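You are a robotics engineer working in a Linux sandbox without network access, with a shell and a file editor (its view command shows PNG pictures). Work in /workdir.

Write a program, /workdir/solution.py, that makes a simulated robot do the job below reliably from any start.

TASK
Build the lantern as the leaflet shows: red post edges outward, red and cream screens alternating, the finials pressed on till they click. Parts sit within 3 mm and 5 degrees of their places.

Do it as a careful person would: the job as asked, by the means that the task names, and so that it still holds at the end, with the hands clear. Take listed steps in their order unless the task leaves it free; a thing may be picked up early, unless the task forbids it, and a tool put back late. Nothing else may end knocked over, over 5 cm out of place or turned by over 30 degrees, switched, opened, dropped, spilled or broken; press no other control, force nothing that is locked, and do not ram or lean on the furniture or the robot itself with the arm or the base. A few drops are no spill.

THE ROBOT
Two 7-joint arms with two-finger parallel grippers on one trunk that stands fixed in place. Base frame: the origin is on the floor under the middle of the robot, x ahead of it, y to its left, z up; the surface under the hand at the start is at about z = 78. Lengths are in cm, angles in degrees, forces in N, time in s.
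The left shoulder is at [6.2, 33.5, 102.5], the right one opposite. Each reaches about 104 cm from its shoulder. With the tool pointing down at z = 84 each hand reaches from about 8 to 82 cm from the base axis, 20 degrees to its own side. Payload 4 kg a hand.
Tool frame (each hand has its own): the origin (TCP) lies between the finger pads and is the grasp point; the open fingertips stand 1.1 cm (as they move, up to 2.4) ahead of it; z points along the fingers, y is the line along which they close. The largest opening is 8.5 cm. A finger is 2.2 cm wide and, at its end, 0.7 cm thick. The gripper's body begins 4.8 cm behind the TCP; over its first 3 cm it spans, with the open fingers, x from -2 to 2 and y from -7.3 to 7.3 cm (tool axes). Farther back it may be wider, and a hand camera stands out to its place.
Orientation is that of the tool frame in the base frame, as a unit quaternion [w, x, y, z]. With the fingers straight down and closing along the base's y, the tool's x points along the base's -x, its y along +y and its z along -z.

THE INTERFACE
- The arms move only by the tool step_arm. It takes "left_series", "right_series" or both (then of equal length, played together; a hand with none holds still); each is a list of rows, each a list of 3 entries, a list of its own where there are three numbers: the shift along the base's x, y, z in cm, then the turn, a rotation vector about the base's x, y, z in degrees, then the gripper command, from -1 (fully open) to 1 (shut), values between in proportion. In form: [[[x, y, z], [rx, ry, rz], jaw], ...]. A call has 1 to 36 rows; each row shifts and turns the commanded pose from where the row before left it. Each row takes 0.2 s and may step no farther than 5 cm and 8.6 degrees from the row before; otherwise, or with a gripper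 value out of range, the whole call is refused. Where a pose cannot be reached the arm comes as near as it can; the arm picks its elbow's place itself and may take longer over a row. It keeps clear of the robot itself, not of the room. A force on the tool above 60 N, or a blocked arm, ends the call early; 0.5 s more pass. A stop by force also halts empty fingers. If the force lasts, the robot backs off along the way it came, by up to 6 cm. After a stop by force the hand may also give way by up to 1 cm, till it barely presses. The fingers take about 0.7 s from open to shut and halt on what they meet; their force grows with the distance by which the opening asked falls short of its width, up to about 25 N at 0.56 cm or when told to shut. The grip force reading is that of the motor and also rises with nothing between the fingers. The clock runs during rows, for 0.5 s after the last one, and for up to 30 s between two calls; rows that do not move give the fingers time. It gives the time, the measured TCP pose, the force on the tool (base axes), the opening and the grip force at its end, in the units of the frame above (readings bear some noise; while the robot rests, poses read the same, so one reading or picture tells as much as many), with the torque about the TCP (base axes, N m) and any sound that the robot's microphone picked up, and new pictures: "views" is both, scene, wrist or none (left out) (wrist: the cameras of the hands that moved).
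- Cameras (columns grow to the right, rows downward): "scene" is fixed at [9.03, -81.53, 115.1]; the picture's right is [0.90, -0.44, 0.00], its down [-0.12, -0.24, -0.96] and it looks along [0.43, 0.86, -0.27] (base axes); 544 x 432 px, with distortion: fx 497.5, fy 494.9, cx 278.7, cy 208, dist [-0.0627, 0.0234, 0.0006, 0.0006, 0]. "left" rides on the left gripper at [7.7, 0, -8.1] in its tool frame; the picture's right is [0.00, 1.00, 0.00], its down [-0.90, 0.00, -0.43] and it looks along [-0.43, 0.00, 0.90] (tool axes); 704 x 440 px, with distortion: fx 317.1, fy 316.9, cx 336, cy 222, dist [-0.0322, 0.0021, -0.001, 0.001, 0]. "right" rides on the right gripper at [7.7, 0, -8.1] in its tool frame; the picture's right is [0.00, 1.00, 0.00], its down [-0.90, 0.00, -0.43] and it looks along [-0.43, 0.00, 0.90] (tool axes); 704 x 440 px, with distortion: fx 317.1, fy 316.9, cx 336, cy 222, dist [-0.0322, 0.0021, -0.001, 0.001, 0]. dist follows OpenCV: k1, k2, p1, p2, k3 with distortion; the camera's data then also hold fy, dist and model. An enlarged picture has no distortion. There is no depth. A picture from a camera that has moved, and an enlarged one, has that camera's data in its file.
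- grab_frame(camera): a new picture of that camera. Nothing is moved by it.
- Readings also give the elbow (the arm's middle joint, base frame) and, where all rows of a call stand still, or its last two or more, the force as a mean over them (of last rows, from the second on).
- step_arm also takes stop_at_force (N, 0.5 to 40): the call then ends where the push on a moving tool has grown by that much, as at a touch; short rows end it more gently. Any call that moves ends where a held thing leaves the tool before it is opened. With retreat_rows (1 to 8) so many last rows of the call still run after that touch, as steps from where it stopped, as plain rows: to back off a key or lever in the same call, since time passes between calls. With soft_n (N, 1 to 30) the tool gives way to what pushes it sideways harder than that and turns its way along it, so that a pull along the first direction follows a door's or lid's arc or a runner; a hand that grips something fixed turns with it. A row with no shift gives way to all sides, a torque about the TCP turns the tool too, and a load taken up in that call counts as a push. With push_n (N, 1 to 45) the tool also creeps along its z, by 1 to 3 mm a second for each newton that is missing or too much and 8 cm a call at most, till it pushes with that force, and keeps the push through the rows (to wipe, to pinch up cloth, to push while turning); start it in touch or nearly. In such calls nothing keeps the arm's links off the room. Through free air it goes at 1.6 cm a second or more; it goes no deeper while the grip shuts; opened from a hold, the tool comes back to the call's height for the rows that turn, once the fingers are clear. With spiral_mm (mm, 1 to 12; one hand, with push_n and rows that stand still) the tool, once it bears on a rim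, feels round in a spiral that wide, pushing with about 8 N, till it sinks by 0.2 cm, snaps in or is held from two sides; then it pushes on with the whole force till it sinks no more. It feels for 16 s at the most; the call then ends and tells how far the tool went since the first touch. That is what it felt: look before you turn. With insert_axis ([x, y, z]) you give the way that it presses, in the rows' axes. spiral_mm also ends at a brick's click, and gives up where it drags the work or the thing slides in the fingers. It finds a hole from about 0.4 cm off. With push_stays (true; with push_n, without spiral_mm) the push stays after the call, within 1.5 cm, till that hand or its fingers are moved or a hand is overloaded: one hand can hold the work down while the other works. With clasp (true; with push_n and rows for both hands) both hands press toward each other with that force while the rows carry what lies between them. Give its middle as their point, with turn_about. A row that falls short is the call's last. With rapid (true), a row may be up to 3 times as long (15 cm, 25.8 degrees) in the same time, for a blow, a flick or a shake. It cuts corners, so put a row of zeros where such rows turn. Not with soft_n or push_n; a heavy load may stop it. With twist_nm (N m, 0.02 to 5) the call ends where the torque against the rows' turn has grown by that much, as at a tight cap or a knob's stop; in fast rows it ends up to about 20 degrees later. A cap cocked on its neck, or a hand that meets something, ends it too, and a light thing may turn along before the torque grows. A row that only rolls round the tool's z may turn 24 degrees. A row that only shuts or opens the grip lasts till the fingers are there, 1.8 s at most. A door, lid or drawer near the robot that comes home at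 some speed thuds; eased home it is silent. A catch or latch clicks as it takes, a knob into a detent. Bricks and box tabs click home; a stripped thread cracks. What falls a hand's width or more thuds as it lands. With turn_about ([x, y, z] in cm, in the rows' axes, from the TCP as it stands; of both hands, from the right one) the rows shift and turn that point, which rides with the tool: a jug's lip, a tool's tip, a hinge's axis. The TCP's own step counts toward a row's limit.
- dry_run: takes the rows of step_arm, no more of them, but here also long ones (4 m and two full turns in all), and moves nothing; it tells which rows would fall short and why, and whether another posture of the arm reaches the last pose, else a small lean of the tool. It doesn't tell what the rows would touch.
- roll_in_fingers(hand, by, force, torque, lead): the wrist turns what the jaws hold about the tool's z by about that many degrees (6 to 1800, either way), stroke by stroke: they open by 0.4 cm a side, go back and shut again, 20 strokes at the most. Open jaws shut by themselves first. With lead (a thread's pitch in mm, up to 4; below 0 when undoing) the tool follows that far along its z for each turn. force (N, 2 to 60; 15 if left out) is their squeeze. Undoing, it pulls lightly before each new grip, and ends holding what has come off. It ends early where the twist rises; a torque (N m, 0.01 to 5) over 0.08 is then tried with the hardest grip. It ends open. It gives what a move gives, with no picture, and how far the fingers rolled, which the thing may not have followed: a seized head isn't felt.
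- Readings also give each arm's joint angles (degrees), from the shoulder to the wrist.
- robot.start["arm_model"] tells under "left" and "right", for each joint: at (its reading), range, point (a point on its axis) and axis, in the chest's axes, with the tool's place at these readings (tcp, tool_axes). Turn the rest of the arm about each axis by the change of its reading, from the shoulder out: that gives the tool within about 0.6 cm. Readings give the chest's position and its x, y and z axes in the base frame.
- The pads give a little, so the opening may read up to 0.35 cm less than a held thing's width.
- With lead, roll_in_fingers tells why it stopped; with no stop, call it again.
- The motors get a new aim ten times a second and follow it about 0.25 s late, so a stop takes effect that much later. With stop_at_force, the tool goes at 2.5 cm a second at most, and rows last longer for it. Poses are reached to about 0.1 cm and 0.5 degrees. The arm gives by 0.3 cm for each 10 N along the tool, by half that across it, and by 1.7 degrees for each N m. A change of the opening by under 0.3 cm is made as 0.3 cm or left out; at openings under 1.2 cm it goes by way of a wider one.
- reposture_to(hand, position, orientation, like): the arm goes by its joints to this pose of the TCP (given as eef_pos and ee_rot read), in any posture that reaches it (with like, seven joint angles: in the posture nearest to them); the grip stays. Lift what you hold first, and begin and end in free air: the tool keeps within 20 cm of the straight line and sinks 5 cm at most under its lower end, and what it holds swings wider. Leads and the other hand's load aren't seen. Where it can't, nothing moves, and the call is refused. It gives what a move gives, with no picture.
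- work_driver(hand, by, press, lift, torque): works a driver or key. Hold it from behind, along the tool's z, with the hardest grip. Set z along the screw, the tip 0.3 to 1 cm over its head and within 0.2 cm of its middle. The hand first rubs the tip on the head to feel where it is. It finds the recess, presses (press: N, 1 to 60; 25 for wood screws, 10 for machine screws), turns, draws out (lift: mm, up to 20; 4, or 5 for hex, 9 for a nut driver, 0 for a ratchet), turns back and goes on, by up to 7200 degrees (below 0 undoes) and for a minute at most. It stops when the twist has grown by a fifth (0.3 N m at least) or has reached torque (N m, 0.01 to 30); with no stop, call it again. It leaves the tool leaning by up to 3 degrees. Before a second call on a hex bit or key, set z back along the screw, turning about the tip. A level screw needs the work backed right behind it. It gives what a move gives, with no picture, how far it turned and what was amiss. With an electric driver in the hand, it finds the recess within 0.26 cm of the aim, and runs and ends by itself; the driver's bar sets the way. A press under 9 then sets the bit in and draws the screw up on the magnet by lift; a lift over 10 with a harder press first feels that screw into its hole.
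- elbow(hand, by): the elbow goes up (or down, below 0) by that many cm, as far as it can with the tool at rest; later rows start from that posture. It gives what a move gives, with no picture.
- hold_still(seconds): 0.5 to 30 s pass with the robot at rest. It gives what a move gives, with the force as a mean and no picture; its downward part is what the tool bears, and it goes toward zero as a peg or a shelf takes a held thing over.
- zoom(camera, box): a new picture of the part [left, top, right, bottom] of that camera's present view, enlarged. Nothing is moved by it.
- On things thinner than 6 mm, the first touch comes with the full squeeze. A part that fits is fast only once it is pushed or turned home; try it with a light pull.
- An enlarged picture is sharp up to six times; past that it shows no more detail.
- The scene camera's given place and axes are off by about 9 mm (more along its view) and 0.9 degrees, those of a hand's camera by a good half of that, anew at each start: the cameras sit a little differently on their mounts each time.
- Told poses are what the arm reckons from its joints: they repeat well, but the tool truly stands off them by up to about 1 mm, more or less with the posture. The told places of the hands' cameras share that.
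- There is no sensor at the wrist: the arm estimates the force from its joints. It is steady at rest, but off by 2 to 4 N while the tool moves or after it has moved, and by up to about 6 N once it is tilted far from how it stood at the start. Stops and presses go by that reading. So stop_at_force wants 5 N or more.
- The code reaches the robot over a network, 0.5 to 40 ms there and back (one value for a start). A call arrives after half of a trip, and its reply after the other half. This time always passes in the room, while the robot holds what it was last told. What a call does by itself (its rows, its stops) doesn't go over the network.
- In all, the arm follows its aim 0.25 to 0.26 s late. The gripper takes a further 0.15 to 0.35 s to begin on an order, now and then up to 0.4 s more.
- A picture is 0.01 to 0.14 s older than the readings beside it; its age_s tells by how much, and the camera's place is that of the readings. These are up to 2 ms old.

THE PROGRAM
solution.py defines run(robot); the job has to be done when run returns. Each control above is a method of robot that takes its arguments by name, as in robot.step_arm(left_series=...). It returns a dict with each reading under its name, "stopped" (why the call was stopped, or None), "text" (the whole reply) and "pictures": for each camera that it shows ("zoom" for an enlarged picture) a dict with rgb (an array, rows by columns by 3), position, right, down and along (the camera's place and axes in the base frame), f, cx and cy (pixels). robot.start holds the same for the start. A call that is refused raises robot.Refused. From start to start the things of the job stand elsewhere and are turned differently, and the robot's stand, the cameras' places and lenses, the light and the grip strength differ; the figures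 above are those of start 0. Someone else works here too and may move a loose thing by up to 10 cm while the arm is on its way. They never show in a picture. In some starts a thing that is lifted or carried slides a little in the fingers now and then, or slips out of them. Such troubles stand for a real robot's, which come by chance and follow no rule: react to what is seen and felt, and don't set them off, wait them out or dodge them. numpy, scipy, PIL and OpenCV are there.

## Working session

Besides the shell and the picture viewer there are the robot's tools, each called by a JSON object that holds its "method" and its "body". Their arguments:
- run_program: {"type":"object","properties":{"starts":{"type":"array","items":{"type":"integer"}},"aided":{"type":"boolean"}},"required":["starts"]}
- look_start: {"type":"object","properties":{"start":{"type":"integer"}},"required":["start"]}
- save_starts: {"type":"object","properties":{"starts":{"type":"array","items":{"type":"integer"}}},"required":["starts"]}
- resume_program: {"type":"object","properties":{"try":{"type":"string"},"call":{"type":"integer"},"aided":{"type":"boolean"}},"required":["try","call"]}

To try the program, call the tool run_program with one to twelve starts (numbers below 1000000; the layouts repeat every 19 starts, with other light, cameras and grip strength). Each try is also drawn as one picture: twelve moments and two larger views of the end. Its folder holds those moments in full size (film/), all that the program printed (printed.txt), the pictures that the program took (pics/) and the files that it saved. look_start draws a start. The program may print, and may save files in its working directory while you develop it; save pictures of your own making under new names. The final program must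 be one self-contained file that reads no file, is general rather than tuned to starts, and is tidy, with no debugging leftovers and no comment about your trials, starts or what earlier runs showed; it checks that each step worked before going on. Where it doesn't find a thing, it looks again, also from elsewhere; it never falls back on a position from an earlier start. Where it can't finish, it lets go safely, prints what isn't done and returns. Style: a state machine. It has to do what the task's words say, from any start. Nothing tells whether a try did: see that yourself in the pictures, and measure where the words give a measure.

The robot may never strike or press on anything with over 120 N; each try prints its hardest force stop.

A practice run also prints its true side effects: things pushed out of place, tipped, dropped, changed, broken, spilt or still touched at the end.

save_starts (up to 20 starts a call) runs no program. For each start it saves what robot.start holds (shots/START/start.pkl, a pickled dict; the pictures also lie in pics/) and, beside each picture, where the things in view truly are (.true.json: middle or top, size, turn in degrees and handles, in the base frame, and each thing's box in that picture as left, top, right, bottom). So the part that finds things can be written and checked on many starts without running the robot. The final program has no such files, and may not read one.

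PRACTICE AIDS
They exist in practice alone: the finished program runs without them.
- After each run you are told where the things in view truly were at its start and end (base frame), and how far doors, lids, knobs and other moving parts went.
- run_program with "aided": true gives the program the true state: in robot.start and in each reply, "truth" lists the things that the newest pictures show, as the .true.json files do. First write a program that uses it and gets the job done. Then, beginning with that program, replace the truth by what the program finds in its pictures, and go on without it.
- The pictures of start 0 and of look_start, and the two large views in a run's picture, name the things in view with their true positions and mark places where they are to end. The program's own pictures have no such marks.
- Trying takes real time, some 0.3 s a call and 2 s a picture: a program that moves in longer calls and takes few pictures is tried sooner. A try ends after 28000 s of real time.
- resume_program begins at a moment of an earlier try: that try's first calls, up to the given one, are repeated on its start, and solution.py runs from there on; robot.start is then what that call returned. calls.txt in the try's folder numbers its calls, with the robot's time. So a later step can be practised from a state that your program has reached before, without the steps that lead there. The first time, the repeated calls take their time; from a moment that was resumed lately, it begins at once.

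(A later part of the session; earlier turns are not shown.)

{"method": "run_program", "body": {"starts": [72,73,74,75,76,77,78,79,80,81,82,83], "aided": true}}

```text
start 72: the program ran to its end; ended at 936 s after 586 calls; force stops 0; side effects: none; picture: runs/029_start72/film.png
truly, at the start (base frame, cm): lantern base middle [53.2, -1.9, 79.3], turned 168.0 degrees; battery candle middle [36.4, 15.3, 82.8], turned 11.0 degrees; top ring middle [39.8, -27.2, 80.5], turned -95.0 degrees; lantern post middle [48.0, 32.1, 86.7], turned -90.0 degrees; lantern screen middle [51.8, -33.5, 84.7], turned -95.0 degrees; lantern post middle [48.0, 25.1, 86.7], turned -90.0 degrees; lantern screen middle [52.8, -23.1, 84.7], turned -95.0 degrees; lantern post middle [48.0, 18.1, 86.7], turned -90.0 degrees; lantern screen middle [57.2, -23.5, 84.7], turned -95.0 degrees; lantern post middle [55.0, 32.1, 86.7], turned -90.0 degrees; lantern screen middle [56.3, -33.9, 84.7], turned -95.0 degrees; lantern post middle [55.0, 25.1, 86.7], turned -90.0 degrees; lantern screen middle [60.8, -34.3, 84.7], turned -95.0 degrees; lantern post middle [55.0, 18.1, 86.7], turned -90.0 degrees; lantern screen middle [61.7, -23.9, 84.7], turned -95.0 degrees; brass finial middle [34.0, 33.5, 80.0], turned -90.0 degrees
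truly, at the end (base frame, cm): lantern base middle [51.4, -2.7, 79.3], turned 169.0 degrees; battery candle middle [51.4, -2.6, 83.2], turned -75.0 degrees; top ring middle [51.3, -2.6, 93.2], turned -71.0 degrees; lantern post middle [53.9, -10.1, 87.0], turned -71.0 degrees; lantern screen middle [46.2, 2.0, 86.6], turned -131.0 degrees; lantern post middle [46.2, -8.6, 87.1], turned -131.0 degrees; lantern screen middle [52.7, 4.1, 86.6], turned -11.0 degrees; lantern post middle [56.5, 3.2, 87.1], turned 49.0 degrees; lantern screen middle [50.1, -9.5, 86.6], turned 169.0 degrees; lantern post middle [48.8, 4.8, 87.0], turned 108.0 degrees; lantern screen middle [56.6, -7.2, 86.6], turned -131.0 degrees; lantern post middle [59.1, -4.2, 87.0], turned -11.0 degrees; lantern screen middle [57.9, -0.4, 86.6], turned -71.0 degrees; lantern post middle [43.7, -1.1, 87.0], turned 169.0 degrees; lantern screen middle [44.8, -4.8, 86.6], turned -71.0 degrees; brass finial middle [56.6, 3.3, 95.0], turned -74.0 degrees
take: the finial is not where it was
the lantern is built

start 73: the program ran to its end; ended at 905 s after 573 calls; force stops 0; side effects: none; picture: runs/029_start73/film.png
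truly, at the start (base frame, cm): lantern base middle [48.1, -2.1, 79.3], turned -179.0 degrees; battery candle middle [32.1, 18.7, 82.8], turned 37.0 degrees; top ring middle [38.8, -30.0, 80.5], turned -89.0 degrees; lantern post middle [48.0, 32.1, 86.7], turned -90.0 degrees; lantern screen middle [51.4, -34.8, 84.7], turned -89.0 degrees; lantern post middle [48.0, 25.1, 86.7], turned -90.0 degrees; lantern screen middle [51.2, -24.4, 84.7], turned -89.0 degrees; lantern post middle [48.0, 18.1, 86.7], turned -90.0 degrees; lantern screen middle [55.7, -24.3, 84.7], turned -89.0 degrees; lantern post middle [55.0, 32.1, 86.7], turned -90.0 degrees; lantern screen middle [55.9, -34.7, 84.7], turned -89.0 degrees; lantern post middle [55.0, 25.1, 86.7], turned -90.0 degrees; lantern screen middle [60.4, -34.6, 84.7], turned -89.0 degrees; lantern post middle [55.0, 18.1, 86.7], turned -90.0 degrees; lantern screen middle [60.2, -24.2, 84.7], turned -89.0 degrees; brass finial middle [32.2, 28.5, 79.7], turned 87.0 degrees
truly, at the end (base frame, cm): lantern base middle [48.1, -2.1, 79.3], turned -179.0 degrees; battery candle middle [48.1, -2.1, 83.2], turned 53.0 degrees; top ring middle [48.1, -2.1, 93.2], turned -59.0 degrees; lantern post middle [44.3, -8.9, 87.1], turned -119.0 degrees; lantern screen middle [42.1, 1.3, 86.6], turned -119.0 degrees; lantern post middle [40.3, -2.2, 87.0], turned -179.0 degrees; lantern screen middle [48.1, 4.9, 86.6], turned -179.0 degrees; lantern post middle [52.0, 4.8, 87.1], turned 61.0 degrees; lantern screen middle [48.3, -9.0, 86.6], turned -179.0 degrees; lantern post middle [52.2, -8.8, 87.0], turned -59.0 degrees; lantern screen middle [54.2, -5.4, 86.6], turned -119.0 degrees; lantern post middle [56.0, -2.0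, 87.0], turned 1.0 degrees; lantern screen middle [54.2, 1.5, 86.6], turned -59.0 degrees; lantern post middle [44.1, 4.7, 87.1], turned 121.0 degrees; lantern screen middle [42.2, -5.6, 86.6], turned -60.0 degrees; brass finial middle [44.0, 4.9, 95.0], turned -133.0 degrees
the lantern is built

start 74: the program ran to its end; ended at 963 s after 604 calls; force stops 0; side effects: none; picture: runs/029_start74/film.png
truly, at the start (base frame, cm): lantern base middle [46.8, -6.9, 79.3], turned 93.0 degrees; battery candle middle [37.7, 3.0, 80.0], turned -178.0 degrees; top ring middle [38.9, -32.8, 80.5], turned -89.0 degrees; lantern post middle [48.0, 27.1, 86.7], turned -90.0 degrees; lantern screen middle [51.5, -37.7, 84.7], turned -89.0 degrees; lantern post middle [48.0, 20.1, 86.7], turned -90.0 degrees; lantern screen middle [51.3, -27.3, 84.7], turned -89.0 degrees; lantern post middle [48.0, 13.1, 86.7], turned -90.0 degrees; lantern screen middle [55.8, -27.3, 84.7], turned -89.0 degrees; lantern post middle [55.0, 27.1, 86.7], turned -90.0 degrees; lantern screen middle [56.0, -37.7, 84.7], turned -89.0 degrees; lantern post middle [55.0, 20.1, 86.7], turned -90.0 degrees; lantern screen middle [60.5, -37.6, 84.7], turned -89.0 degrees; lantern post middle [55.0, 13.1, 86.7], turned -90.0 degrees; lantern screen middle [60.3, -27.2, 84.7], turned -89.0 degrees; brass finial middle [36.0, 30.0, 79.7], turned -69.0 degrees
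truly, at the end (base frame, cm): lantern base middle [46.8, -6.9, 79.3], turned 93.0 degrees; battery candle middle [46.8, -6.9, 83.2], turned -167.0 degrees; top ring middle [46.8, -6.9, 93.2], turned -86.0 degrees; lantern post middle [40.2, -11.2, 87.0], turned -146.0 degrees; lantern screen middle [42.9, -1.0, 86.6], turned -147.0 degrees; lantern post middle [53.8, -10.4, 87.0], turned -26.0 degrees; lantern screen middle [50.6, -12.6, 86.6], turned -147.0 degrees; lantern post middle [53.3, -2.5, 87.0], turned 34.0 degrees; lantern screen middle [43.6, -13.0, 86.6], turned -26.0 degrees; lantern post middle [39.7, -3.3, 87.0], turned 153.0 degrees; lantern screen middle [49.8, -0.7, 86.6], turned -27.0 degrees; lantern post middle [47.2, -14.7, 87.1], turned -87.0 degrees; lantern screen middle [53.7, -6.4, 86.6], turned -87.0 degrees; lantern post middle [46.3, 1.0, 87.1], turned 93.0 degrees; lantern screen middle [39.9, -7.2, 86.6], turned -87.0 degrees; brass finial middle [40.1, -11.3, 95.0], turned 153.0 degrees
take: the part slipped out of the fingers
take: the part slipped out of the fingers
the lantern is built

start 75: the program ran to its end; ended at 944 s after 611 calls; force stops 0; side effects: none; picture: runs/029_start75/film.png
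truly, at the start (base frame, cm): lantern base middle [39.5, -1.2, 79.3], turned 108.0 degrees; battery candle middle [38.0, 18.1, 82.8], turned -79.0 degrees; top ring middle [38.9, -28.1, 80.5], turned -87.0 degrees; lantern post middle [48.1, 31.6, 86.7], turned -89.0 degrees; lantern screen middle [51.6, -32.7, 84.7], turned -87.0 degrees; lantern post middle [48.2, 24.6, 86.7], turned -89.0 degrees; lantern screen middle [51.1, -22.3, 84.7], turned -87.0 degrees; lantern post middle [48.3, 17.6, 86.7], turned -89.0 degrees; lantern screen middle [55.6, -22.1, 84.7], turned -87.0 degrees; lantern post middle [55.1, 31.7, 86.7], turned -89.0 degrees; lantern screen middle [56.1, -32.4, 84.7], turned -87.0 degrees; lantern post middle [55.2, 24.7, 86.7], turned -89.0 degrees; lantern screen middle [60.6, -32.2, 84.7], turned -87.0 degrees; lantern post middle [55.3, 17.7, 86.7], turned -89.0 degrees; lantern screen middle [60.1, -21.8, 84.7], turned -87.0 degrees; brass finial middle [32.5, 27.4, 79.7], turned -44.0 degrees
truly, at the end (base frame, cm): lantern base middle [39.5, -1.2, 79.3], turned 108.0 degrees; battery candle middle [39.4, -1.2, 83.2], turned -76.0 degrees; top ring middle [39.5, -1.1, 93.2], turned -72.0 degrees; lantern post middle [31.8, 0.5, 87.0], turned 168.0 degrees; lantern screen middle [34.4, 3.5, 86.6], turned -132.0 degrees; lantern post middle [34.2, -7.0, 87.1], turned -133.0 degrees; lantern screen middle [44.7, -5.8, 86.6], turned -132.0 degrees; lantern post middle [44.8, 4.6, 87.1], turned 49.0 degrees; lantern screen middle [38.0, -7.9, 86.6], turned -12.0 degrees; lantern post middle [47.2, -2.8, 87.0], turned -12.0 degrees; lantern screen middle [32.9, -3.3, 86.6], turned -72.0 degrees; lantern post middle [41.9, -8.7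, 87.0], turned -72.0 degrees; lantern screen middle [46.1, 1.0, 86.6], turned -72.0 degrees; lantern post middle [37.1, 6.3, 87.0], turned 107.0 degrees; lantern screen middle [41.0, 5.6, 86.6], turned -13.0 degrees; brass finial middle [37.1, 6.5, 95.0], turned -88.0 degrees
relay: the part slipped out of the fingers
carry: the part slipped out of the fingers
the lantern is built

start 76: the program ran to its end; ended at 940 s after 584 calls; force stops 0; side effects: none; picture: runs/029_start76/film.png
truly, at the start (base frame, cm): lantern base middle [44.6, -2.9, 79.3], turned 13.0 degrees; battery candle middle [39.5, 8.4, 80.0], turned -16.0 degrees; top ring middle [40.1, -27.8, 80.5], turned -95.0 degrees; lantern post middle [48.0, 32.1, 86.7], turned -90.0 degrees; lantern screen middle [52.1, -34.0, 84.7], turned -95.0 degrees; lantern post middle [48.0, 25.1, 86.7], turned -90.0 degrees; lantern screen middle [52.9, -23.6, 84.7], turned -95.0 degrees; lantern post middle [48.0, 18.1, 86.7], turned -90.0 degrees; lantern screen middle [57.4, -24.0, 84.7], turned -95.0 degrees; lantern post middle [55.0, 32.1, 86.7], turned -90.0 degrees; lantern screen middle [56.6, -34.3, 84.7], turned -95.0 degrees; lantern post middle [55.0, 25.1, 86.7], turned -90.0 degrees; lantern screen middle [61.1, -34.7, 84.7], turned -95.0 degrees; lantern post middle [55.0, 18.1, 86.7], turned -90.0 degrees; lantern screen middle [61.9, -24.3, 84.7], turned -95.0 degrees; brass finial middle [32.2, 19.0, 79.7], turned -72.0 degrees
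truly, at the end (base frame, cm): lantern base middle [44.6, -2.9, 79.3], turned 13.0 degrees; battery candle middle [44.6, -2.9, 83.2], turned 76.0 degrees; top ring middle [44.6, -2.9, 93.2], turned -107.0 degrees; lantern post middle [50.0, -8.6, 87.1], turned -47.0 degrees; lantern screen middle [46.3, -9.6, 86.6], turned -166.0 degrees; lantern post middle [52.3, -1.1, 87.0], turned 13.0 degrees; lantern screen middle [39.5, -7.7, 86.6], turned -46.0 degrees; lantern post middle [46.8, 4.7, 87.1], turned 74.0 degrees; lantern screen middle [38.0, -1.0, 86.6], turned -107.0 degrees; lantern post middle [36.9, -4.7, 87.0], turned -167.0 degrees; lantern screen middle [51.2, -4.8, 86.6], turned -107.0 degrees; lantern post middle [42.4, -10.5, 87.1], turned -107.0 degrees; lantern screen middle [49.6, 1.9, 86.6], turned -46.0 degrees; lantern post middle [39.2, 2.8, 87.1], turned 133.0 degrees; lantern screen middle [42.9, 3.8, 86.6], turned -166.0 degrees; brass finial middle [50.1, -8.8, 95.0], turned -14.0 degrees
take: the fingers did not get the finial
take: the finial is not where it was
the lantern is built

start 77: the program ran to its end; ended at 904 s after 575 calls; force stops 0; side effects: none; picture: runs/029_start77/film.png
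truly, at the start (base frame, cm): lantern base middle [52.5, -8.2, 79.3], turned 178.0 degrees; battery candle middle [37.8, 14.6, 82.8], turned -31.0 degrees; top ring middle [45.1, -33.3, 80.5], turned -93.0 degrees; lantern post middle [56.3, 28.2, 86.7], turned -100.0 degrees; lantern screen middle [57.3, -39.3, 84.7], turned -93.0 degrees; lantern post middle [55.1, 21.3, 86.7], turned -100.0 degrees; lantern screen middle [57.9, -28.9, 84.7], turned -93.0 degrees; lantern post middle [53.9, 14.4, 86.7], turned -100.0 degrees; lantern screen middle [62.4, -29.1, 84.7], turned -93.0 degrees; lantern post middle [63.2, 27.0, 86.7], turned -100.0 degrees; lantern screen middle [61.8, -39.5, 84.7], turned -93.0 degrees; lantern post middle [62.0, 20.1, 86.7], turned -100.0 degrees; lantern screen middle [66.3, -39.8, 84.7], turned -93.0 degrees; lantern post middle [60.8, 13.2, 86.7], turned -100.0 degrees; lantern screen middle [66.9, -29.4, 84.7], turned -93.0 degrees; brass finial middle [51.3, 26.9, 79.7], turned -92.0 degrees
truly, at the end (base frame, cm): lantern base middle [50.1, -5.2, 79.3], turned 178.0 degrees; battery candle middle [50.2, -5.1, 83.2], turned -123.0 degrees; top ring middle [50.1, -5.2, 93.2], turned -123.0 degrees; lantern post middle [42.2, -4.9, 87.1], turned 178.0 degrees; lantern screen middle [44.2, -1.5, 86.6], turned -122.0 degrees; lantern post middle [53.7, -12.1, 87.0], turned -62.0 degrees; lantern screen middle [50.4, 1.7, 86.6], turned 178.0 degrees; lantern post middle [45.9, -11.9, 87.0], turned -122.0 degrees; lantern screen middle [49.9, -12.2, 86.6], turned 178.0 degrees; lantern post middle [46.4, 1.7, 87.0], turned 118.0 degrees; lantern screen middle [56.0, -8.9, 86.6], turned -122.0 degrees; lantern post middle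 [57.9, -5.5, 87.1], turned -2.0 degrees; lantern screen middle [56.3, -1.9, 86.6], turned -62.0 degrees; lantern post middle [54.3, 1.5, 87.0], turned 58.0 degrees; lantern screen middle [43.9, -8.4, 86.6], turned -62.0 degrees; brass finial middle [54.4, 1.6, 95.0], turned -121.0 degrees
the lantern is built

start 78: the program ran to its end; ended at 973 s after 624 calls; force stops 0; side effects: none; picture: runs/029_start78/film.png
truly, at the start (base frame, cm): lantern base middle [41.6, -2.2, 79.3], turned 87.0 degrees; battery candle middle [42.4, 17.0, 82.8], turned -156.0 degrees; top ring middle [39.3, -26.0, 80.5], turned -92.0 degrees; lantern post middle [48.0, 32.1, 86.7], turned -90.0 degrees; lantern screen middle [51.7, -31.5, 84.7], turned -92.0 degrees; lantern post middle [48.0, 25.1, 86.7], turned -90.0 degrees; lantern screen middle [52.0, -21.1, 84.7], turned -92.0 degrees; lantern post middle [48.0, 18.1, 86.7], turned -90.0 degrees; lantern screen middle [56.5, -21.2, 84.7], turned -92.0 degrees; lantern post middle [55.0, 32.1, 86.7], turned -90.0 degrees; lantern screen middle [56.2, -31.6, 84.7], turned -92.0 degrees; lantern post middle [55.0, 25.1, 86.7], turned -90.0 degrees; lantern screen middle [60.7, -31.7, 84.7], turned -92.0 degrees; lantern post middle [55.0, 18.1, 86.7], turned -90.0 degrees; lantern screen middle [61.0, -21.3, 84.7], turned -92.0 degrees; brass finial middle [34.0, 33.5, 80.0], turned -90.0 degrees
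truly, at the end (base frame, cm): lantern base middle [41.6, -2.2, 79.3], turned 87.0 degrees; battery candle middle [41.6, -2.4, 83.2], turned -160.0 degrees; top ring middle [41.6, -2.3, 93.2], turned -94.0 degrees; lantern post middle [34.6, -5.8, 87.0], turned -153.0 degrees; lantern screen middle [44.8, -8.4, 86.6], turned -153.0 degrees; lantern post middle [48.7, 1.3, 87.1], turned 27.0 degrees; lantern screen middle [48.5, -2.6, 86.6], turned -94.0 degrees; lantern post middle [42.1, 5.6, 87.1], turned 87.0 degrees; lantern screen middle [34.7, -1.8, 86.6], turned -94.0 degrees; lantern post middle [48.2, -6.5, 87.1], turned -32.0 degrees; lantern screen middle [38.6, 4.0, 86.6], turned -154.0 degrees; lantern post middle [41.2, -10.1, 87.0], turned -93.0 degrees; lantern screen middle [45.5, 3.6, 86.6], turned -33.0 degrees; lantern post middle [35.1, 2.1, 87.0], turned 147.0 degrees; lantern screen middle [37.8, -8.0, 86.6], turned -33.0 degrees; brass finial middle [34.5, -5.9, 95.0], turned -94.0 degrees
examine: the screen hangs askew
examine: the screen hangs askew
the lantern is built

start 79: the program ran to its end; ended at 900 s after 566 calls; force stops 0; side effects: none; picture: runs/029_start79/film.png
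truly, at the start (base frame, cm): lantern base middle [51.7, -0.9, 79.3], turned -95.0 degrees; battery candle middle [41.9, 21.9, 82.8], turned 146.0 degrees; top ring middle [40.1, -29.2, 80.5], turned -88.0 degrees; lantern post middle [48.0, 32.1, 86.7], turned -90.0 degrees; lantern screen middle [52.8, -33.9, 84.7], turned -88.0 degrees; lantern post middle [48.0, 25.1, 86.7], turned -90.0 degrees; lantern screen middle [52.4, -23.5, 84.7], turned -88.0 degrees; lantern post middle [48.0, 18.1, 86.7], turned -90.0 degrees; lantern screen middle [56.9, -23.3, 84.7], turned -88.0 degrees; lantern post middle [55.0, 32.1, 86.7], turned -90.0 degrees; lantern screen middle [57.3, -33.7, 84.7], turned -88.0 degrees; lantern post middle [55.0, 25.1, 86.7], turned -90.0 degrees; lantern screen middle [61.8, -33.6, 84.7], turned -88.0 degrees; lantern post middle [55.0, 18.1, 86.7], turned -90.0 degrees; lantern screen middle [61.4, -23.2, 84.7], turned -88.0 degrees; brass finial middle [33.8, 31.6, 79.7], turned -128.0 degrees
truly, at the end (base frame, cm): lantern base middle [50.6, -1.7, 79.3], turned -94.0 degrees; battery candle middle [50.7, -1.6, 83.2], turned -129.0 degrees; top ring middle [50.6, -1.7, 93.2], turned -94.0 degrees; lantern post middle [43.5, -5.1, 87.0], turned -154.0 degrees; lantern screen middle [53.6, -8.0, 86.6], turned -155.0 degrees; lantern post middle [57.1, -6.2, 87.1], turned -34.0 degrees; lantern screen middle [46.7, -7.4, 86.6], turned -34.0 degrees; lantern post middle [44.1, 2.8, 87.1], turned 146.0 degrees; lantern screen middle [43.7, -1.1, 86.6], turned -95.0 degrees; lantern post middle [50.0, -9.6, 87.0], turned -95.0 degrees; lantern post middle [57.7, 1.7, 87.0], turned 26.0 degrees; lantern screen middle [54.5, 4.0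, 86.6], turned -34.0 degrees; lantern post middle [51.2, 6.1, 87.0], turned 86.0 degrees; lantern screen middle [47.7, 4.6, 86.6], turned -155.0 degrees; brass finial middle [57.9, 1.7, 95.0], turned 116.0 degrees; brass finial middle [51.3, 6.2, 95.0], turned -138.0 degrees
the lantern is built

start 80: the program ran to its end; ended at 1010 s after 631 calls; force stops 0; side effects: none; picture: runs/029_start80/film.png
truly, at the start (base frame, cm): lantern base middle [47.3, -2.3, 79.3], turned 7.0 degrees; battery candle middle [41.2, 8.5, 80.6], turned 175.0 degrees; top ring middle [40.2, -25.5, 80.5], turned -94.0 degrees; lantern post middle [48.0, 32.1, 86.7], turned -90.0 degrees; lantern screen middle [52.3, -31.4, 84.7], turned -94.0 degrees; lantern post middle [48.0, 25.1, 86.7], turned -90.0 degrees; lantern screen middle [53.0, -21.1, 84.7], turned -94.0 degrees; lantern post middle [48.0, 18.1, 86.7], turned -90.0 degrees; lantern screen middle [57.5, -21.3, 84.7], turned -94.0 degrees; lantern post middle [55.0, 32.1, 86.7], turned -90.0 degrees; lantern screen middle [56.8, -31.7, 84.7], turned -94.0 degrees; lantern post middle [55.0, 25.1, 86.7], turned -90.0 degrees; lantern screen middle [61.3, -32.0, 84.7], turned -94.0 degrees; lantern post middle [55.0, 18.1, 86.7], turned -90.0 degrees; lantern screen middle [62.0, -21.6, 84.7], turned -94.0 degrees; brass finial middle [34.4, 35.7, 79.7], turned 109.0 degrees
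truly, at the end (base frame, cm): lantern base middle [47.3, -2.3, 79.3], turned 7.0 degrees; battery candle middle [47.3, -2.3, 83.2], turned 97.0 degrees; top ring middle [47.3, -2.2, 93.2], turned -113.0 degrees; lantern post middle [44.2, -9.5, 87.0], turned -112.0 degrees; lantern post middle [52.0, -8.5, 87.1], turned -52.0 degrees; lantern screen middle [46.5, 4.7, 86.6], turned -173.0 degrees; lantern post middle [50.4, 5.0, 87.0], turned 67.0 degrees; lantern screen middle [48.2, -9.1, 86.6], turned -173.0 degrees; lantern post middle [39.4, -3.2, 87.0], turned -173.0 degrees; lantern screen middle [53.7, -4.9, 86.6], turned -113.0 degrees; lantern post middle [55.1, -1.3, 87.0], turned 7.0 degrees; lantern screen middle [52.8, 2.0, 86.6], turned -53.0 degrees; lantern post middle [42.5, 4.0, 87.1], turned 127.0 degrees; lantern screen middle [41.7, -6.4, 86.6], turned -53.0 degrees; brass finial middle [50.4, 5.1, 95.0], turned 97.0 degrees; brass finial middle [44.1, -9.6, 95.0], turned -112.0 degrees
take: the finial is not where it was
carry: the part slipped out of the fingers
take: the part slipped out of the fingers
take: the finial lies otherwise than it seemed
the lantern is built

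start 81: the program ran to its end; ended at 904 s after 569 calls; force stops 0; side effects: none; picture: runs/029_start81/film.png
truly, at the start (base frame, cm): lantern base middle [44.8, -2.2, 79.3], turned -83.0 degrees; battery candle middle [35.7, 17.4, 82.8], turned 38.0 degrees; top ring middle [39.7, -28.1, 80.5], turned -85.0 degrees; lantern post middle [48.0, 32.1, 86.7], turned -90.0 degrees; lantern screen middle [52.6, -32.2, 84.7], turned -85.0 degrees; lantern post middle [48.0, 25.1, 86.7], turned -90.0 degrees; lantern screen middle [51.7, -21.8, 84.7], turned -85.0 degrees; lantern post middle [48.0, 18.1, 86.7], turned -90.0 degrees; lantern screen middle [56.2, -21.4, 84.7], turned -85.0 degrees; lantern post middle [55.0, 32.1, 86.7], turned -90.0 degrees; lantern screen middle [57.1, -31.8, 84.7], turned -85.0 degrees; lantern post middle [55.0, 25.1, 86.7], turned -90.0 degrees; lantern screen middle [61.6, -31.4, 84.7], turned -85.0 degrees; lantern post middle [55.0, 18.1, 86.7], turned -90.0 degrees; lantern screen middle [60.6, -21.0, 84.7], turned -85.0 degrees; brass finial middle [43.3, 35.4, 79.7], turned -49.0 degrees
truly, at the end (base frame, cm): lantern base middle [44.8, -2.2, 79.3], turned -83.0 degrees; battery candle middle [44.8, -2.2, 83.2], turned 48.0 degrees; top ring middle [44.8, -2.2, 93.2], turned -84.0 degrees; lantern post middle [45.8, -10.0, 87.1], turned -83.0 degrees; lantern screen middle [40.7, 3.4, 86.6], turned -143.0 degrees; lantern post middle [52.1, -5.3, 87.0], turned -23.0 degrees; lantern screen middle [37.9, -3.1, 86.6], turned -83.0 degrees; lantern post middle [38.5, -6.9, 87.0], turned -143.0 degrees; lantern screen middle [42.1, -8.6, 86.6], turned -23.0 degrees; lantern post middle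 [43.9, 5.6, 87.1], turned 96.0 degrees; lantern screen middle [47.6, 4.2, 86.6], turned -23.0 degrees; lantern post middle [51.2, 2.5, 87.0], turned 37.0 degrees; lantern screen middle [51.8, -1.4, 86.6], turned -84.0 degrees; lantern post middle [37.6, 0.9, 87.0], turned 156.0 degrees; lantern screen middle [49.0, -7.7, 86.6], turned -143.0 degrees; brass finial middle [37.5, 1.0, 95.0], turned -157.0 degrees
the lantern is built

start 82: the program ran to its end; ended at 928 s after 579 calls; force stops 0; side effects: none; picture: runs/029_start82/film.png
truly, at the start (base frame, cm): lantern base middle [50.1, -6.9, 79.3], turned -89.0 degrees; battery candle middle [28.9, 5.6, 82.0], turned -28.0 degrees; top ring middle [34.4, -34.2, 80.5], turned -92.0 degrees; lantern post middle [43.0, 27.1, 86.7], turned -90.0 degrees; lantern screen middle [46.7, -39.7, 84.7], turned -92.0 degrees; lantern post middle [43.0, 20.1, 86.7], turned -90.0 degrees; lantern screen middle [47.0, -29.3, 84.7], turned -92.0 degrees; lantern post middle [43.0, 13.1, 86.7], turned -90.0 degrees; lantern screen middle [51.5, -29.5, 84.7], turned -92.0 degrees; lantern post middle [50.0, 27.1, 86.7], turned -90.0 degrees; lantern screen middle [51.2, -39.9, 84.7], turned -92.0 degrees; lantern post middle [50.0, 20.1, 86.7], turned -90.0 degrees; lantern screen middle [55.7, -40.0, 84.7], turned -92.0 degrees; lantern post middle [50.0, 13.1, 86.7], turned -90.0 degrees; lantern screen middle [56.0, -29.6, 84.7], turned -92.0 degrees; brass finial middle [38.7, 27.1, 79.7], turned 40.0 degrees
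truly, at the end (base frame, cm): lantern base middle [49.1, -5.7, 79.3], turned -90.0 degrees; battery candle middle [49.2, -5.7, 83.2], turned -118.0 degrees; top ring middle [49.1, -5.8, 93.2], turned -90.0 degrees; lantern post middle [42.3, -9.7, 87.0], turned -150.0 degrees; lantern screen middle [45.7, 0.3, 86.6], turned -150.0 degrees; lantern post middle [49.1, 2.1, 87.0], turned 90.0 degrees; lantern screen middle [52.5, 0.3, 86.6], turned -30.0 degrees; lantern post middle [55.9, -1.8, 87.0], turned 30.0 degrees; lantern screen middle [45.6, -11.7, 86.6], turned -30.0 degrees; lantern post middle [49.2, -13.6, 87.0], turned -90.0 degrees; lantern screen middle [52.7, -11.7, 86.6], turned -150.0 degrees; lantern post middle [55.9, -9.6, 87.1], turned -30.0 degrees; lantern screen middle [56.1, -5.7, 86.6], turned -90.0 degrees; lantern post middle [42.3, -1.8, 87.1], turned 150.0 degrees; lantern screen middle [42.2, -5.7, 86.6], turned -90.0 degrees; brass finial middle [42.2, -1.8, 95.0], turned -179.0 degrees
take: the finial lies otherwise than it seemed
the lantern is built

start 83: the program ran to its end; ended at 907 s after 572 calls; force stops 0; side effects: none; picture: runs/029_start83/film.png
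truly, at the start (base frame, cm): lantern base middle [50.8, -0.3, 79.3], turned 13.0 degrees; battery candle middle [34.6, 10.4, 82.0], turned 37.0 degrees; top ring middle [39.6, -28.1, 80.5], turned -95.0 degrees; lantern post middle [50.6, 33.3, 86.7], turned -92.0 degrees; lantern screen middle [51.7, -34.2, 84.7], turned -95.0 degrees; lantern post middle [50.3, 26.3, 86.7], turned -92.0 degrees; lantern screen middle [52.5, -23.9, 84.7], turned -95.0 degrees; lantern post middle [50.0, 19.3, 86.7], turned -92.0 degrees; lantern screen middle [57.0, -24.2, 84.7], turned -95.0 degrees; lantern post middle [57.6, 33.0, 86.7], turned -92.0 degrees; lantern screen middle [56.2, -34.6, 84.7], turned -95.0 degrees; lantern post middle [57.3, 26.0, 86.7], turned -92.0 degrees; lantern screen middle [60.6, -34.9, 84.7], turned -95.0 degrees; lantern post middle [57.0, 19.0, 86.7], turned -92.0 degrees; lantern screen middle [61.5, -24.6, 84.7], turned -95.0 degrees; brass finial middle [46.1, 31.9, 79.7], turned 11.0 degrees
truly, at the end (base frame, cm): lantern base middle [50.0, -0.7, 79.3], turned 13.0 degrees; battery candle middle [50.0, -0.6, 83.2], turned -55.0 degrees; top ring middle [50.0, -0.7, 93.2], turned -107.0 degrees; lantern post middle [42.4, -2.5, 87.0], turned -167.0 degrees; lantern screen middle [51.7, -7.5, 86.6], turned -167.0 degrees; lantern post middle [55.4, -6.5, 87.1], turned -47.0 degrees; lantern screen middle [45.0, -5.4, 86.6], turned -47.0 degrees; lantern post middle [52.3, 6.8, 87.0], turned 73.0 degrees; lantern screen middle [43.4, 1.3, 86.6], turned -107.0 degrees; lantern post middle [57.7, 1.0, 87.0], turned 13.0 degrees; lantern screen middle [56.7, -2.7, 86.6], turned -107.0 degrees; lantern post middle [47.7, -8.2, 87.0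], turned -107.0 degrees; lantern screen middle [55.0, 4.0, 86.6], turned -47.0 degrees; lantern post middle [44.7, 5.1, 87.1], turned 133.0 degrees; lantern screen middle [48.5, 6.0, 86.6], turned -167.0 degrees; brass finial middle [44.6, 5.2, 95.0], turned -154.0 degrees
the lantern is built
```

```bash
cd /workdir && grep -nE "fit_hanging|EXAMINE|RELAY|MISS|SETBACK" runs/029_start78/log.txt | cut -c1-200; echo; grep -c EXAMINE runs/029_start*/log.txt | tr '\n' ' '; echo; n=$(grep -n "== EXAMINE" runs/029_start78/log.txt | head -1 | cut -d: -f1); sed -n "$((n-16)),$((n+40))p" runs/029_start78/log.txt | cut -c1-190
```

```text
469:      withdraw [] MISS 1 sunk 0.00 falls {np.float64(-0.05): np.float64(0.01)}
486:      withdraw [] MISS 2 sunk -0.05 falls {np.float64(-0.15): np.float64(0.01)}
495:== EXAMINE #294 t473 real817 cream screen@-30 
498:      fit_hanging [] 0.85 SCREEN [ 47.97  -4.01 102.18] az-50 ln3.7 ERR[-0.12 -0.09 -0.04] tyaw-140.0 ttilt4
499:== RELAY #297 t476 real831 cream screen@-30 
529:== EXAMINE #320 t517 real897 cream screen@-30 
532:      fit_hanging [] 0.83 SCREEN [ 48.52  -3.86 102.15] az-50 ln0.4 ERR[-0.13 -0.06 -0.05] tyaw-140.0 ttilt0
549:      withdraw [] MISS 3 sunk 0.12 falls {np.float64(2.02): 0.1, np.float64(0.02): np.float64(0.01)}
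558:== EXAMINE #337 t541 real958 cream screen@-30 
561:      fit_hanging [] 0.80 SCREEN [ 48.53  -3.41 102.25] az-50 ln2.9 ERR[-0.1  -0.1  -0.05] tyaw-140.0 ttilt3
562:== RELAY #340 t544 real969 cream screen@-30 
852:== RELAY #513 t822 real1508 finial@60 
901:== RELAY #545 t872 real1600 finial@120 

runs/029_start72/log.txt:0 runs/029_start73/log.txt:0 runs/029_start74/log.txt:0 runs/029_start75/log.txt:0 runs/029_start76/log.txt:0 runs/029_start77/log.txt:0 runs/029_start78/log.txt:3 runs/029_start79/log.txt:0 runs/029_start80/log.txt:0 runs/029_start81/log.txt:0 runs/029_start82/log.txt:0 runs/029_start83/log.txt:0 
== INSERT #285 t458 real784 cream screen@-30 
  #286 t460 step r 2  [48.62, -2.39, 109.36] F [0.1, -2.5, -0.4] o 0.42 
  #287 t463 step r 9 {'stop_at_force': 8.0} [48.61, -2.43, 104.69] F [0.6, -0.7, 0.5] o 0.42 
      lower [] h 14.82 foot [ 0.   -0.01]
  #288 t468 step r 25 {'stop_at_force': 6.0} [48.62, -2.34, 101.77] F [1.8, -0.6, 0.1] o 0.42 ["stopped in row 24 (right hand): the force on the tool changed by as much as was asked; the com
      lower [] h 11.90 foot [0.03 0.09]
  #289 t470 step r 5 {'stop_at_force': 30} [48.6, -2.42, 104.88] F [-1.0, -1.3, 0.1] o 0.42 
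      withdraw [] MISS 2 sunk -0.05 falls {np.float64(-0.15): np.float64(0.01)}
== CARRY #289 t470 real808 cream screen@-30 
  #291 t473 step r 10  [48.51, -3.65, 109.37] F [0.0, -0.1, 0.7] o 0.42 
== ALIGN #291 t473 real813 cream screen@-30 
  #292 grab_frame
  #293 zoom
  #294 zoom
      see_load [0.85] ('SCREEN [ 48.55  -4.14 100.3 ] az-4 ln0.3 ERR[ 0.03 -0.41  0.1 ] tyaw-94.0 ttilt4', 'fall -0.15', 'slid', array([-0.45,  0.05, -0.13]), array([-0.29, -0.  , -0.55]))
     TRUE SLIDE 0.00
== EXAMINE #294 t473 real817 cream screen@-30 
  #296 t476 step r 12  [48.49, -3.66, 111.44] F [-0.2, -1.1, -0.6] o 0.42 
  #297 zoom
      fit_hanging [] 0.85 SCREEN [ 47.97  -4.01 102.18] az-50 ln3.7 ERR[-0.12 -0.09 -0.04] tyaw-140.0 ttilt4
== RELAY #297 t476 real831 cream screen@-30 
  #299 t486 step r 17  [56.26, -31.69, 92.13] F [1.5, -0.6, 1.0] o 0.42 
  #300 t488 step r 2  [56.27, -31.72, 91.12] F [-0.8, -1.2, 1.5] o 0.42 
  #301 t490 step r 22 {'stop_at_force': 6.0} [56.29, -31.67, 89.94] F [-0.5, -0.7, -0.1] o 0.42 ["stopped in row 13 (right hand): the force on the tool changed by as much as was asked; the c
  #302 t492 step r 2  [56.37, -31.68, 91.16] F [0.3, -0.8, -0.9] o 0.42 
  #303 t494 step r 22 {'stop_at_force': 6.0} [56.4, -31.68, 89.99] F [0.2, 0.0, 2.1] o 0.42 ["stopped in row 10 (right hand): the force on the tool changed by as much as was asked; the comma
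  #304 t495 step r 2  [56.09, -31.61, 91.11] F [0.0, 0.4, 0.5] o 0.42 
  #305 t500 step r 22 {'stop_at_force': 6.0} [56.18, -31.69, 87.99] F [1.4, -0.9, 1.4] o 0.42 
  #306 t501 step r 1  [56.15, -31.63, 87.92] F [-0.3, -0.8, -0.3] o 1.67 
  #307 t502 step r 4  [56.02, -32.05, 94.96] F [0.3, -0.5, -0.8] o 1.67 
== NEXT #307 t502 real867 cream screen@-30 
== CHOOSE #307 t502 real867 cream screen@-30 
== TAKE #307 t502 real867 cream screen@-30 SCREEN [ 60.99 -21.36  78.83] az-2 ln0.3 ERR[ 0.02 -0.06  0.03] tyaw-91.0 ttilt0 tool [ 61.03 -21.36  88.04] fingers [-0.  0. -1.] cost 0.0 direct 
  #309 t504 step r 6  [61.08, -21.32, 95.01] F [-0.3, -1.6, -0.4] o 1.67 
  #310 grab_frame
  #311 zoom
      fit_loose [] 0.95 SCREEN [ 61.   -21.42  78.83] az-2 ln0.0 ERR[-0.   -0.12  0.03] tyaw-91.0 ttilt0
      confirm [] SCREEN [ 61.   -21.42  78.83] az-2 ln0.0 ERR[-0.   -0.12  0.03] tyaw-91.0 ttilt0 moved [ 0.   -0.05 -0.  ]
  #312 t506 step r 4  [61.0, -21.43, 93.73] F [0.3, -0.9, 1.1] o 1.67 
  #313 t509 step r 10 {'stop_at_force': 8.0} [61.02, -21.43, 87.95] F [0.3, -0.6, 2.4] o 1.67 
  #314 t510 step r 1  [61.01, -21.42, 88.05] F [1.1, -0.5, 2.6] o 0.42 
  #315 t512 step r 6 {'stop_at_force': 25} [60.94, -21.46, 91.04] F [-0.4, 1.0, -1.7] o 0.42 
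== CARRY #315 t512 real884 cream screen@-30 
  #317 t517 step r 19  [48.54, -3.81, 109.45] F [1.7, -1.1, 1.5] o 0.42 
== ALIGN #317 t517 real892 cream screen@-30 
  #318 grab_frame
  #319 zoom
  #320 zoom
      see_load [0.84] ('SCREEN [ 48.61  -3.76 100.23] az-3 ln0.3 ERR[ 0.1  -0.09  0.03] tyaw-94.0 ttilt0', 'fall 0.00', 'slid', array([0.01, 0.05, 0.02]), array([-0.09,  0.  , -0.6 ]))
     TRUE SLIDE 0.00
== EXAMINE #320 t517 real897 cream screen@-30 
  #322 t520 step r 12  [48.54, -3.82, 111.49] F [1.4, -0.7, 0.3] o 0.42 
  #323 zoom
      fit_hanging [] 0.83 SCREEN [ 48.52  -3.86 102.15] az-50 ln0.4 ERR[-0.13 -0.06 -0.05] tyaw-140.0 ttilt0
== CARRY #323 t520 real912 cream screen@-30 
  #325 t529 step r 12  [48.52, -3.76, 109.43] F [-0.1, -0.1, -0.1] o 0.42 
== ALIGN #325 t529 real927 cream screen@-30 
```

```bash
cd /workdir && sed -n "444,494p;533,600p" runs/029_start78/log.txt | cut -c1-210
```

```text
  #265 t430 step r 18  [56.21, -31.55, 95.01] F [0.2, -1.7, -0.1] o 1.67 
  #266 grab_frame
  #267 zoom
      fit_loose [] 0.96 SCREEN [ 56.31 -31.68  78.85] az-1 ln0.4 ERR[ 0.07 -0.08  0.05] tyaw-91.0 ttilt0
      confirm [] SCREEN [ 56.31 -31.68  78.85] az-1 ln0.4 ERR[ 0.07 -0.08  0.05] tyaw-91.0 ttilt0 moved [ 0.09 -0.09  0.  ]
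  #268 t431 step r 4  [56.26, -31.67, 93.81] F [-0.6, -1.2, 0.6] o 1.67 
  #269 t435 step r 10 {'stop_at_force': 8.0} [56.29, -31.71, 88.01] F [-0.6, -0.8, 2.1] o 1.67 
  #270 t436 step r 1  [56.26, -31.65, 88.07] F [-1.4, -0.2, 2.3] o 0.42 
  #271 t438 step r 6 {'stop_at_force': 25} [56.27, -31.65, 91.07] F [0.9, 0.8, -0.4] o 0.42 
== CARRY #271 t438 real736 cream screen@-30 
  #273 t443 step r 20  [48.56, -3.91, 109.46] F [-0.1, -0.1, 0.2] o 0.42 
== ALIGN #273 t443 real743 cream screen@-30 
  #274 grab_frame
  #275 zoom
  #276 zoom
      see_load [0.84] ('SCREEN [ 48.61  -3.93 100.24] az-3 ln0.2 ERR[ 0.1  -0.03  0.04] tyaw-93.0 ttilt0', 'fall 0.00', 'slid', array([-0.03,  0.03,  0.02]), array([-0.05,  0.  , -0.57]))
      refit_base [0.69] (True, 'BASE [41.7  -2.14 80.7 ] az26 ln0.0 ERR[0.1  0.06 0.05] tyaw87.0 ttilt0')
     TRUE SLIDE 0.00
== INSERT #276 t443 real751 cream screen@-30 
  #277 t445 step r 2  [48.54, -2.48, 109.38] F [1.5, 0.5, 0.6] o 0.42 
  #278 t448 step r 9 {'stop_at_force': 8.0} [48.56, -2.5, 104.75] F [-0.1, -1.6, 0.6] o 0.42 
      lower [] h 14.83 foot [-0.02  0.02]
  #279 t453 step r 25 {'stop_at_force': 6.0} [48.61, -2.52, 101.87] F [0.5, -0.9, 1.5] o 0.42 ["stopped in row 24 (right hand): the force on the tool changed by as much as was asked; the commanded pose now lies
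      lower [] h 11.95 foot [0.03 0.  ]
  #280 t455 step r 5 {'stop_at_force': 30} [48.58, -2.52, 104.92] F [0.6, -0.8, 0.1] o 0.42 
      withdraw [] MISS 1 sunk 0.00 falls {np.float64(-0.05): np.float64(0.01)}
== CARRY #280 t455 real774 cream screen@-30 
  #282 t458 step r 10  [48.5, -3.73, 109.46] F [0.2, 0.4, 0.2] o 0.42 
== ALIGN #282 t458 real779 cream screen@-30 
  #283 grab_frame
  #284 zoom
  #285 zoom
      see_load [0.85] ('SCREEN [ 48.56  -3.94 100.29] az-4 ln0.3 ERR[ 0.03 -0.13  0.09] tyaw-94.0 ttilt2', 'fall -0.05', 'slid', array([-0.18,  0.04, -0.03]), array([-0.25,  0.  , -0.5 ]))
      refit_base [0.7] (True, 'BASE [41.72 -2.13 80.7 ] az26 ln0.0 ERR[0.12 0.07 0.05] tyaw87.0 ttilt0')
     TRUE SLIDE 0.00
== INSERT #285 t458 real784 cream screen@-30 
  #286 t460 step r 2  [48.62, -2.39, 109.36] F [0.1, -2.5, -0.4] o 0.42 
  #287 t463 step r 9 {'stop_at_force': 8.0} [48.61, -2.43, 104.69] F [0.6, -0.7, 0.5] o 0.42 
      lower [] h 14.82 foot [ 0.   -0.01]
  #288 t468 step r 25 {'stop_at_force': 6.0} [48.62, -2.34, 101.77] F [1.8, -0.6, 0.1] o 0.42 ["stopped in row 24 (right hand): the force on the tool changed by as much as was asked; the commanded pose now lies
      lower [] h 11.90 foot [0.03 0.09]
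  #289 t470 step r 5 {'stop_at_force': 30} [48.6, -2.42, 104.88] F [-1.0, -1.3, 0.1] o 0.42 
      withdraw [] MISS 2 sunk -0.05 falls {np.float64(-0.15): np.float64(0.01)}
== CARRY #289 t470 real808 cream screen@-30 
  #291 t473 step r 10  [48.51, -3.65, 109.37] F [0.0, -0.1, 0.7] o 0.42 
== ALIGN #291 t473 real813 cream screen@-30 
  #292 grab_frame
  #293 zoom
  #294 zoom
      see_load [0.85] ('SCREEN [ 48.55  -4.14 100.3 ] az-4 ln0.3 ERR[ 0.03 -0.41  0.1 ] tyaw-94.0 ttilt4', 'fall -0.15', 'slid', array([-0.45,  0.05, -0.13]), array([-0.29, -0.  , -0.55]))
     TRUE SLIDE 0.00
== CARRY #323 t520 real912 cream screen@-30 
  #325 t529 step r 12  [48.52, -3.76, 109.43] F [-0.1, -0.1, -0.1] o 0.42 
== ALIGN #325 t529 real927 cream screen@-30 
  #326 grab_frame
  #327 zoom
  #328 zoom
      see_load [0.84] ('SCREEN [ 48.54  -4.01 100.09] az-4 ln0.2 ERR[ 0.02 -0.31 -0.11] tyaw-94.0 ttilt0', 'fall 0.12', 'slid', array([-0.26,  0.02,  0.14]), array([-0.25, -0.  , -0.38]))
      refit_base [0.7] (True, 'BASE [41.69 -2.13 80.7 ] az26 ln0.0 ERR[0.09 0.07 0.05] tyaw87.0 ttilt0')
     TRUE SLIDE 0.00
== INSERT #328 t529 real931 cream screen@-30 
  #329 t531 step r 2  [48.59, -2.26, 109.49] F [-0.4, -1.3, -0.1] o 0.42 
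  #330 t534 step r 9 {'stop_at_force': 8.0} [48.53, -2.21, 104.8] F [0.5, -0.9, 1.6] o 0.42 
      lower [] h 14.76 foot [-0.05  0.11]
  #331 t537 step r 25 {'stop_at_force': 6.0} [48.61, -2.21, 103.94] F [0.7, -2.0, 0.8] o 0.42 ["stopped in row 11 (right hand): the force on the tool changed by as much as was asked; the commanded pose now lies
      lower [] h 13.90 foot [0.06 0.19]
  #332 t538 step r 5 {'stop_at_force': 30} [48.48, -2.25, 106.82] F [-0.1, 0.5, 0.0] o 0.42 
      withdraw [] MISS 3 sunk 0.12 falls {np.float64(2.02): 0.1, np.float64(0.02): np.float64(0.01)}
== CARRY #332 t538 real949 cream screen@-30 
  #334 t541 step r 9  [48.43, -3.56, 109.56] F [0.5, -1.0, 0.7] o 0.42 
== ALIGN #334 t541 real953 cream screen@-30 
  #335 grab_frame
  #336 zoom
  #337 zoom
      see_load [0.73] ('SCREEN [ 48.37  -4.23 100.32] az-3 ln0.6 ERR[ 0.01 -0.77 -0.08] tyaw-94.0 ttilt3', 'fall 0.02', 'slid', array([-0.58,  0.04,  0.04]), array([-0.13,  0.  , -0.66]))
     TRUE SLIDE 0.00
== EXAMINE #337 t541 real958 cream screen@-30 
  #339 t544 step r 12  [48.34, -3.6, 111.53] F [0.1, -0.8, 1.0] o 0.42 
  #340 zoom
      fit_hanging [] 0.80 SCREEN [ 48.53  -3.41 102.25] az-50 ln2.9 ERR[-0.1  -0.1  -0.05] tyaw-140.0 ttilt3
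== RELAY #340 t544 real969 cream screen@-30 
  #342 t554 step r 16  [60.97, -21.26, 92.07] F [-1.4, 0.0, 1.9] o 0.42 
  #343 t555 step r 2  [61.01, -21.23, 91.11] F [0.3, 0.5, 0.8] o 0.42 
  #344 t560 step r 22 {'stop_at_force': 6.0} [61.07, -21.25, 87.99] F [0.9, -1.3, 2.4] o 0.42 
  #345 t561 step r 1  [61.04, -21.24, 87.92] F [0.5, -2.0, -0.8] o 1.67 
  #346 t562 step r 4  [61.07, -20.91, 94.97] F [-0.6, -0.3, -0.2] o 1.67 
== NEXT #346 t562 real994 cream screen@-30 
== CHOOSE #346 t562 real994 cream screen@-30 
== TAKE #346 t562 real994 cream screen@-30 SCREEN [ 52.05 -21.08  78.79] az-1 ln0.3 ERR[ 0.01  0.02 -0.01] tyaw-91.0 ttilt0 tool [ 51.99 -21.08  87.99] fingers [ 0.01 -0.   -1.  ] cost 0.0 direct True
  #348 t564 step r 5  [51.88, -21.09, 94.97] F [-0.7, 0.3, -1.0] o 1.67 
  #349 grab_frame
  #350 zoom
      fit_loose [] 0.95 SCREEN [ 52.12 -21.18  78.79] az-1 ln0.7 ERR[ 0.05 -0.08 -0.01] tyaw-91.0 ttilt0
      confirm [] SCREEN [ 52.12 -21.18  78.79] az-1 ln0.7 ERR[ 0.05 -0.08 -0.01] tyaw-91.0 ttilt0 moved [ 0.08 -0.09  0.  ]
  #351 t565 step r 4  [51.9, -21.22, 93.71] F [0.5, -1.1, 0.2] o 1.67 
  #352 t569 step r 10 {'stop_at_force': 8.0} [52.0, -21.19, 88.0] F [0.3, -1.6, 1.2] o 1.67 
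  #353 t570 step r 1  [51.99, -21.19, 88.0] F [0.2, -1.5, 1.2] o 0.42 
  #354 t572 step r 6 {'stop_at_force': 25} [52.02, -21.17, 91.04] F [-0.1, -0.3, -0.6] o 0.42 
== CARRY #354 t572 real1010 cream screen@-30 
  #356 t576 step r 18  [48.5, -3.77, 109.44] F [-1.4, -2.2, 0.9] o 0.42 
== ALIGN #356 t576 real1016 cream screen@-30 
  #357 grab_frame
  #358 zoom
  #359 zoom
      see_load [0.84] ('SCREEN [ 48.55  -3.79 100.23] az-3 ln0.3 ERR[ 0.05 -0.06  0.03] tyaw-93.0 ttilt0', 'fall 0.00', 'slid', array([0.03, 0.04, 0.01]), array([-0.08,  0.  , -0.62]))
      refit_base [0.69] (True, 'BASE [41.7  -2.15 80.7 ] az26 ln0.0 ERR[0.1  0.05 0.05] tyaw87.0 ttilt0')
     TRUE SLIDE 0.00
== INSERT #359 t576 real1021 cream screen@-30 
  #360 t578 step r 2  [48.57, -2.71, 109.34] F [0.2, -1.1, 0.2] o 0.42 
  #361 t582 step r 9 {'stop_at_force': 8.0} [48.54, -2.68, 104.68] F [0.8, 0.2, 0.3] o 0.42 
      lower [] h 14.77 foot [-0.02 -0.12]
  #362 t587 step r 25 {'stop_at_force': 6.0} [48.57, -2.71, 101.01] F [0.9, -0.3, 0.5] o 0.42 
      lower [] h 11.10 foot [ 0.01 -0.15]
  #363 t594 step r 20 {'stop_at_force': 8.0} [48.6, -2.63, 89.93] F [-0.7, -0.6, 1.7] o 0.42 ["stopped in row 20 (right hand): the force on the tool changed by as much as was asked; the commanded pose now lies 
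      lower [] h 0.02 foot [ 0.04 -0.07]
  #364 grab_frame
      refit_base [0.67] (True, 'BASE [41.69 -2.2  80.7 ] az27 ln0.0 ERR[ 0.09 -0.    0.05] tyaw87.0 ttilt0')
  #365 t595 step r 1  [48.61, -2.63, 89.93] F [-0.6, -0.2, 1.3] o 1.67 
  #366 t596 step r 4  [48.63, -2.6, 96.94] F [-0.4, -0.5, -1.4] o 1.67 
```

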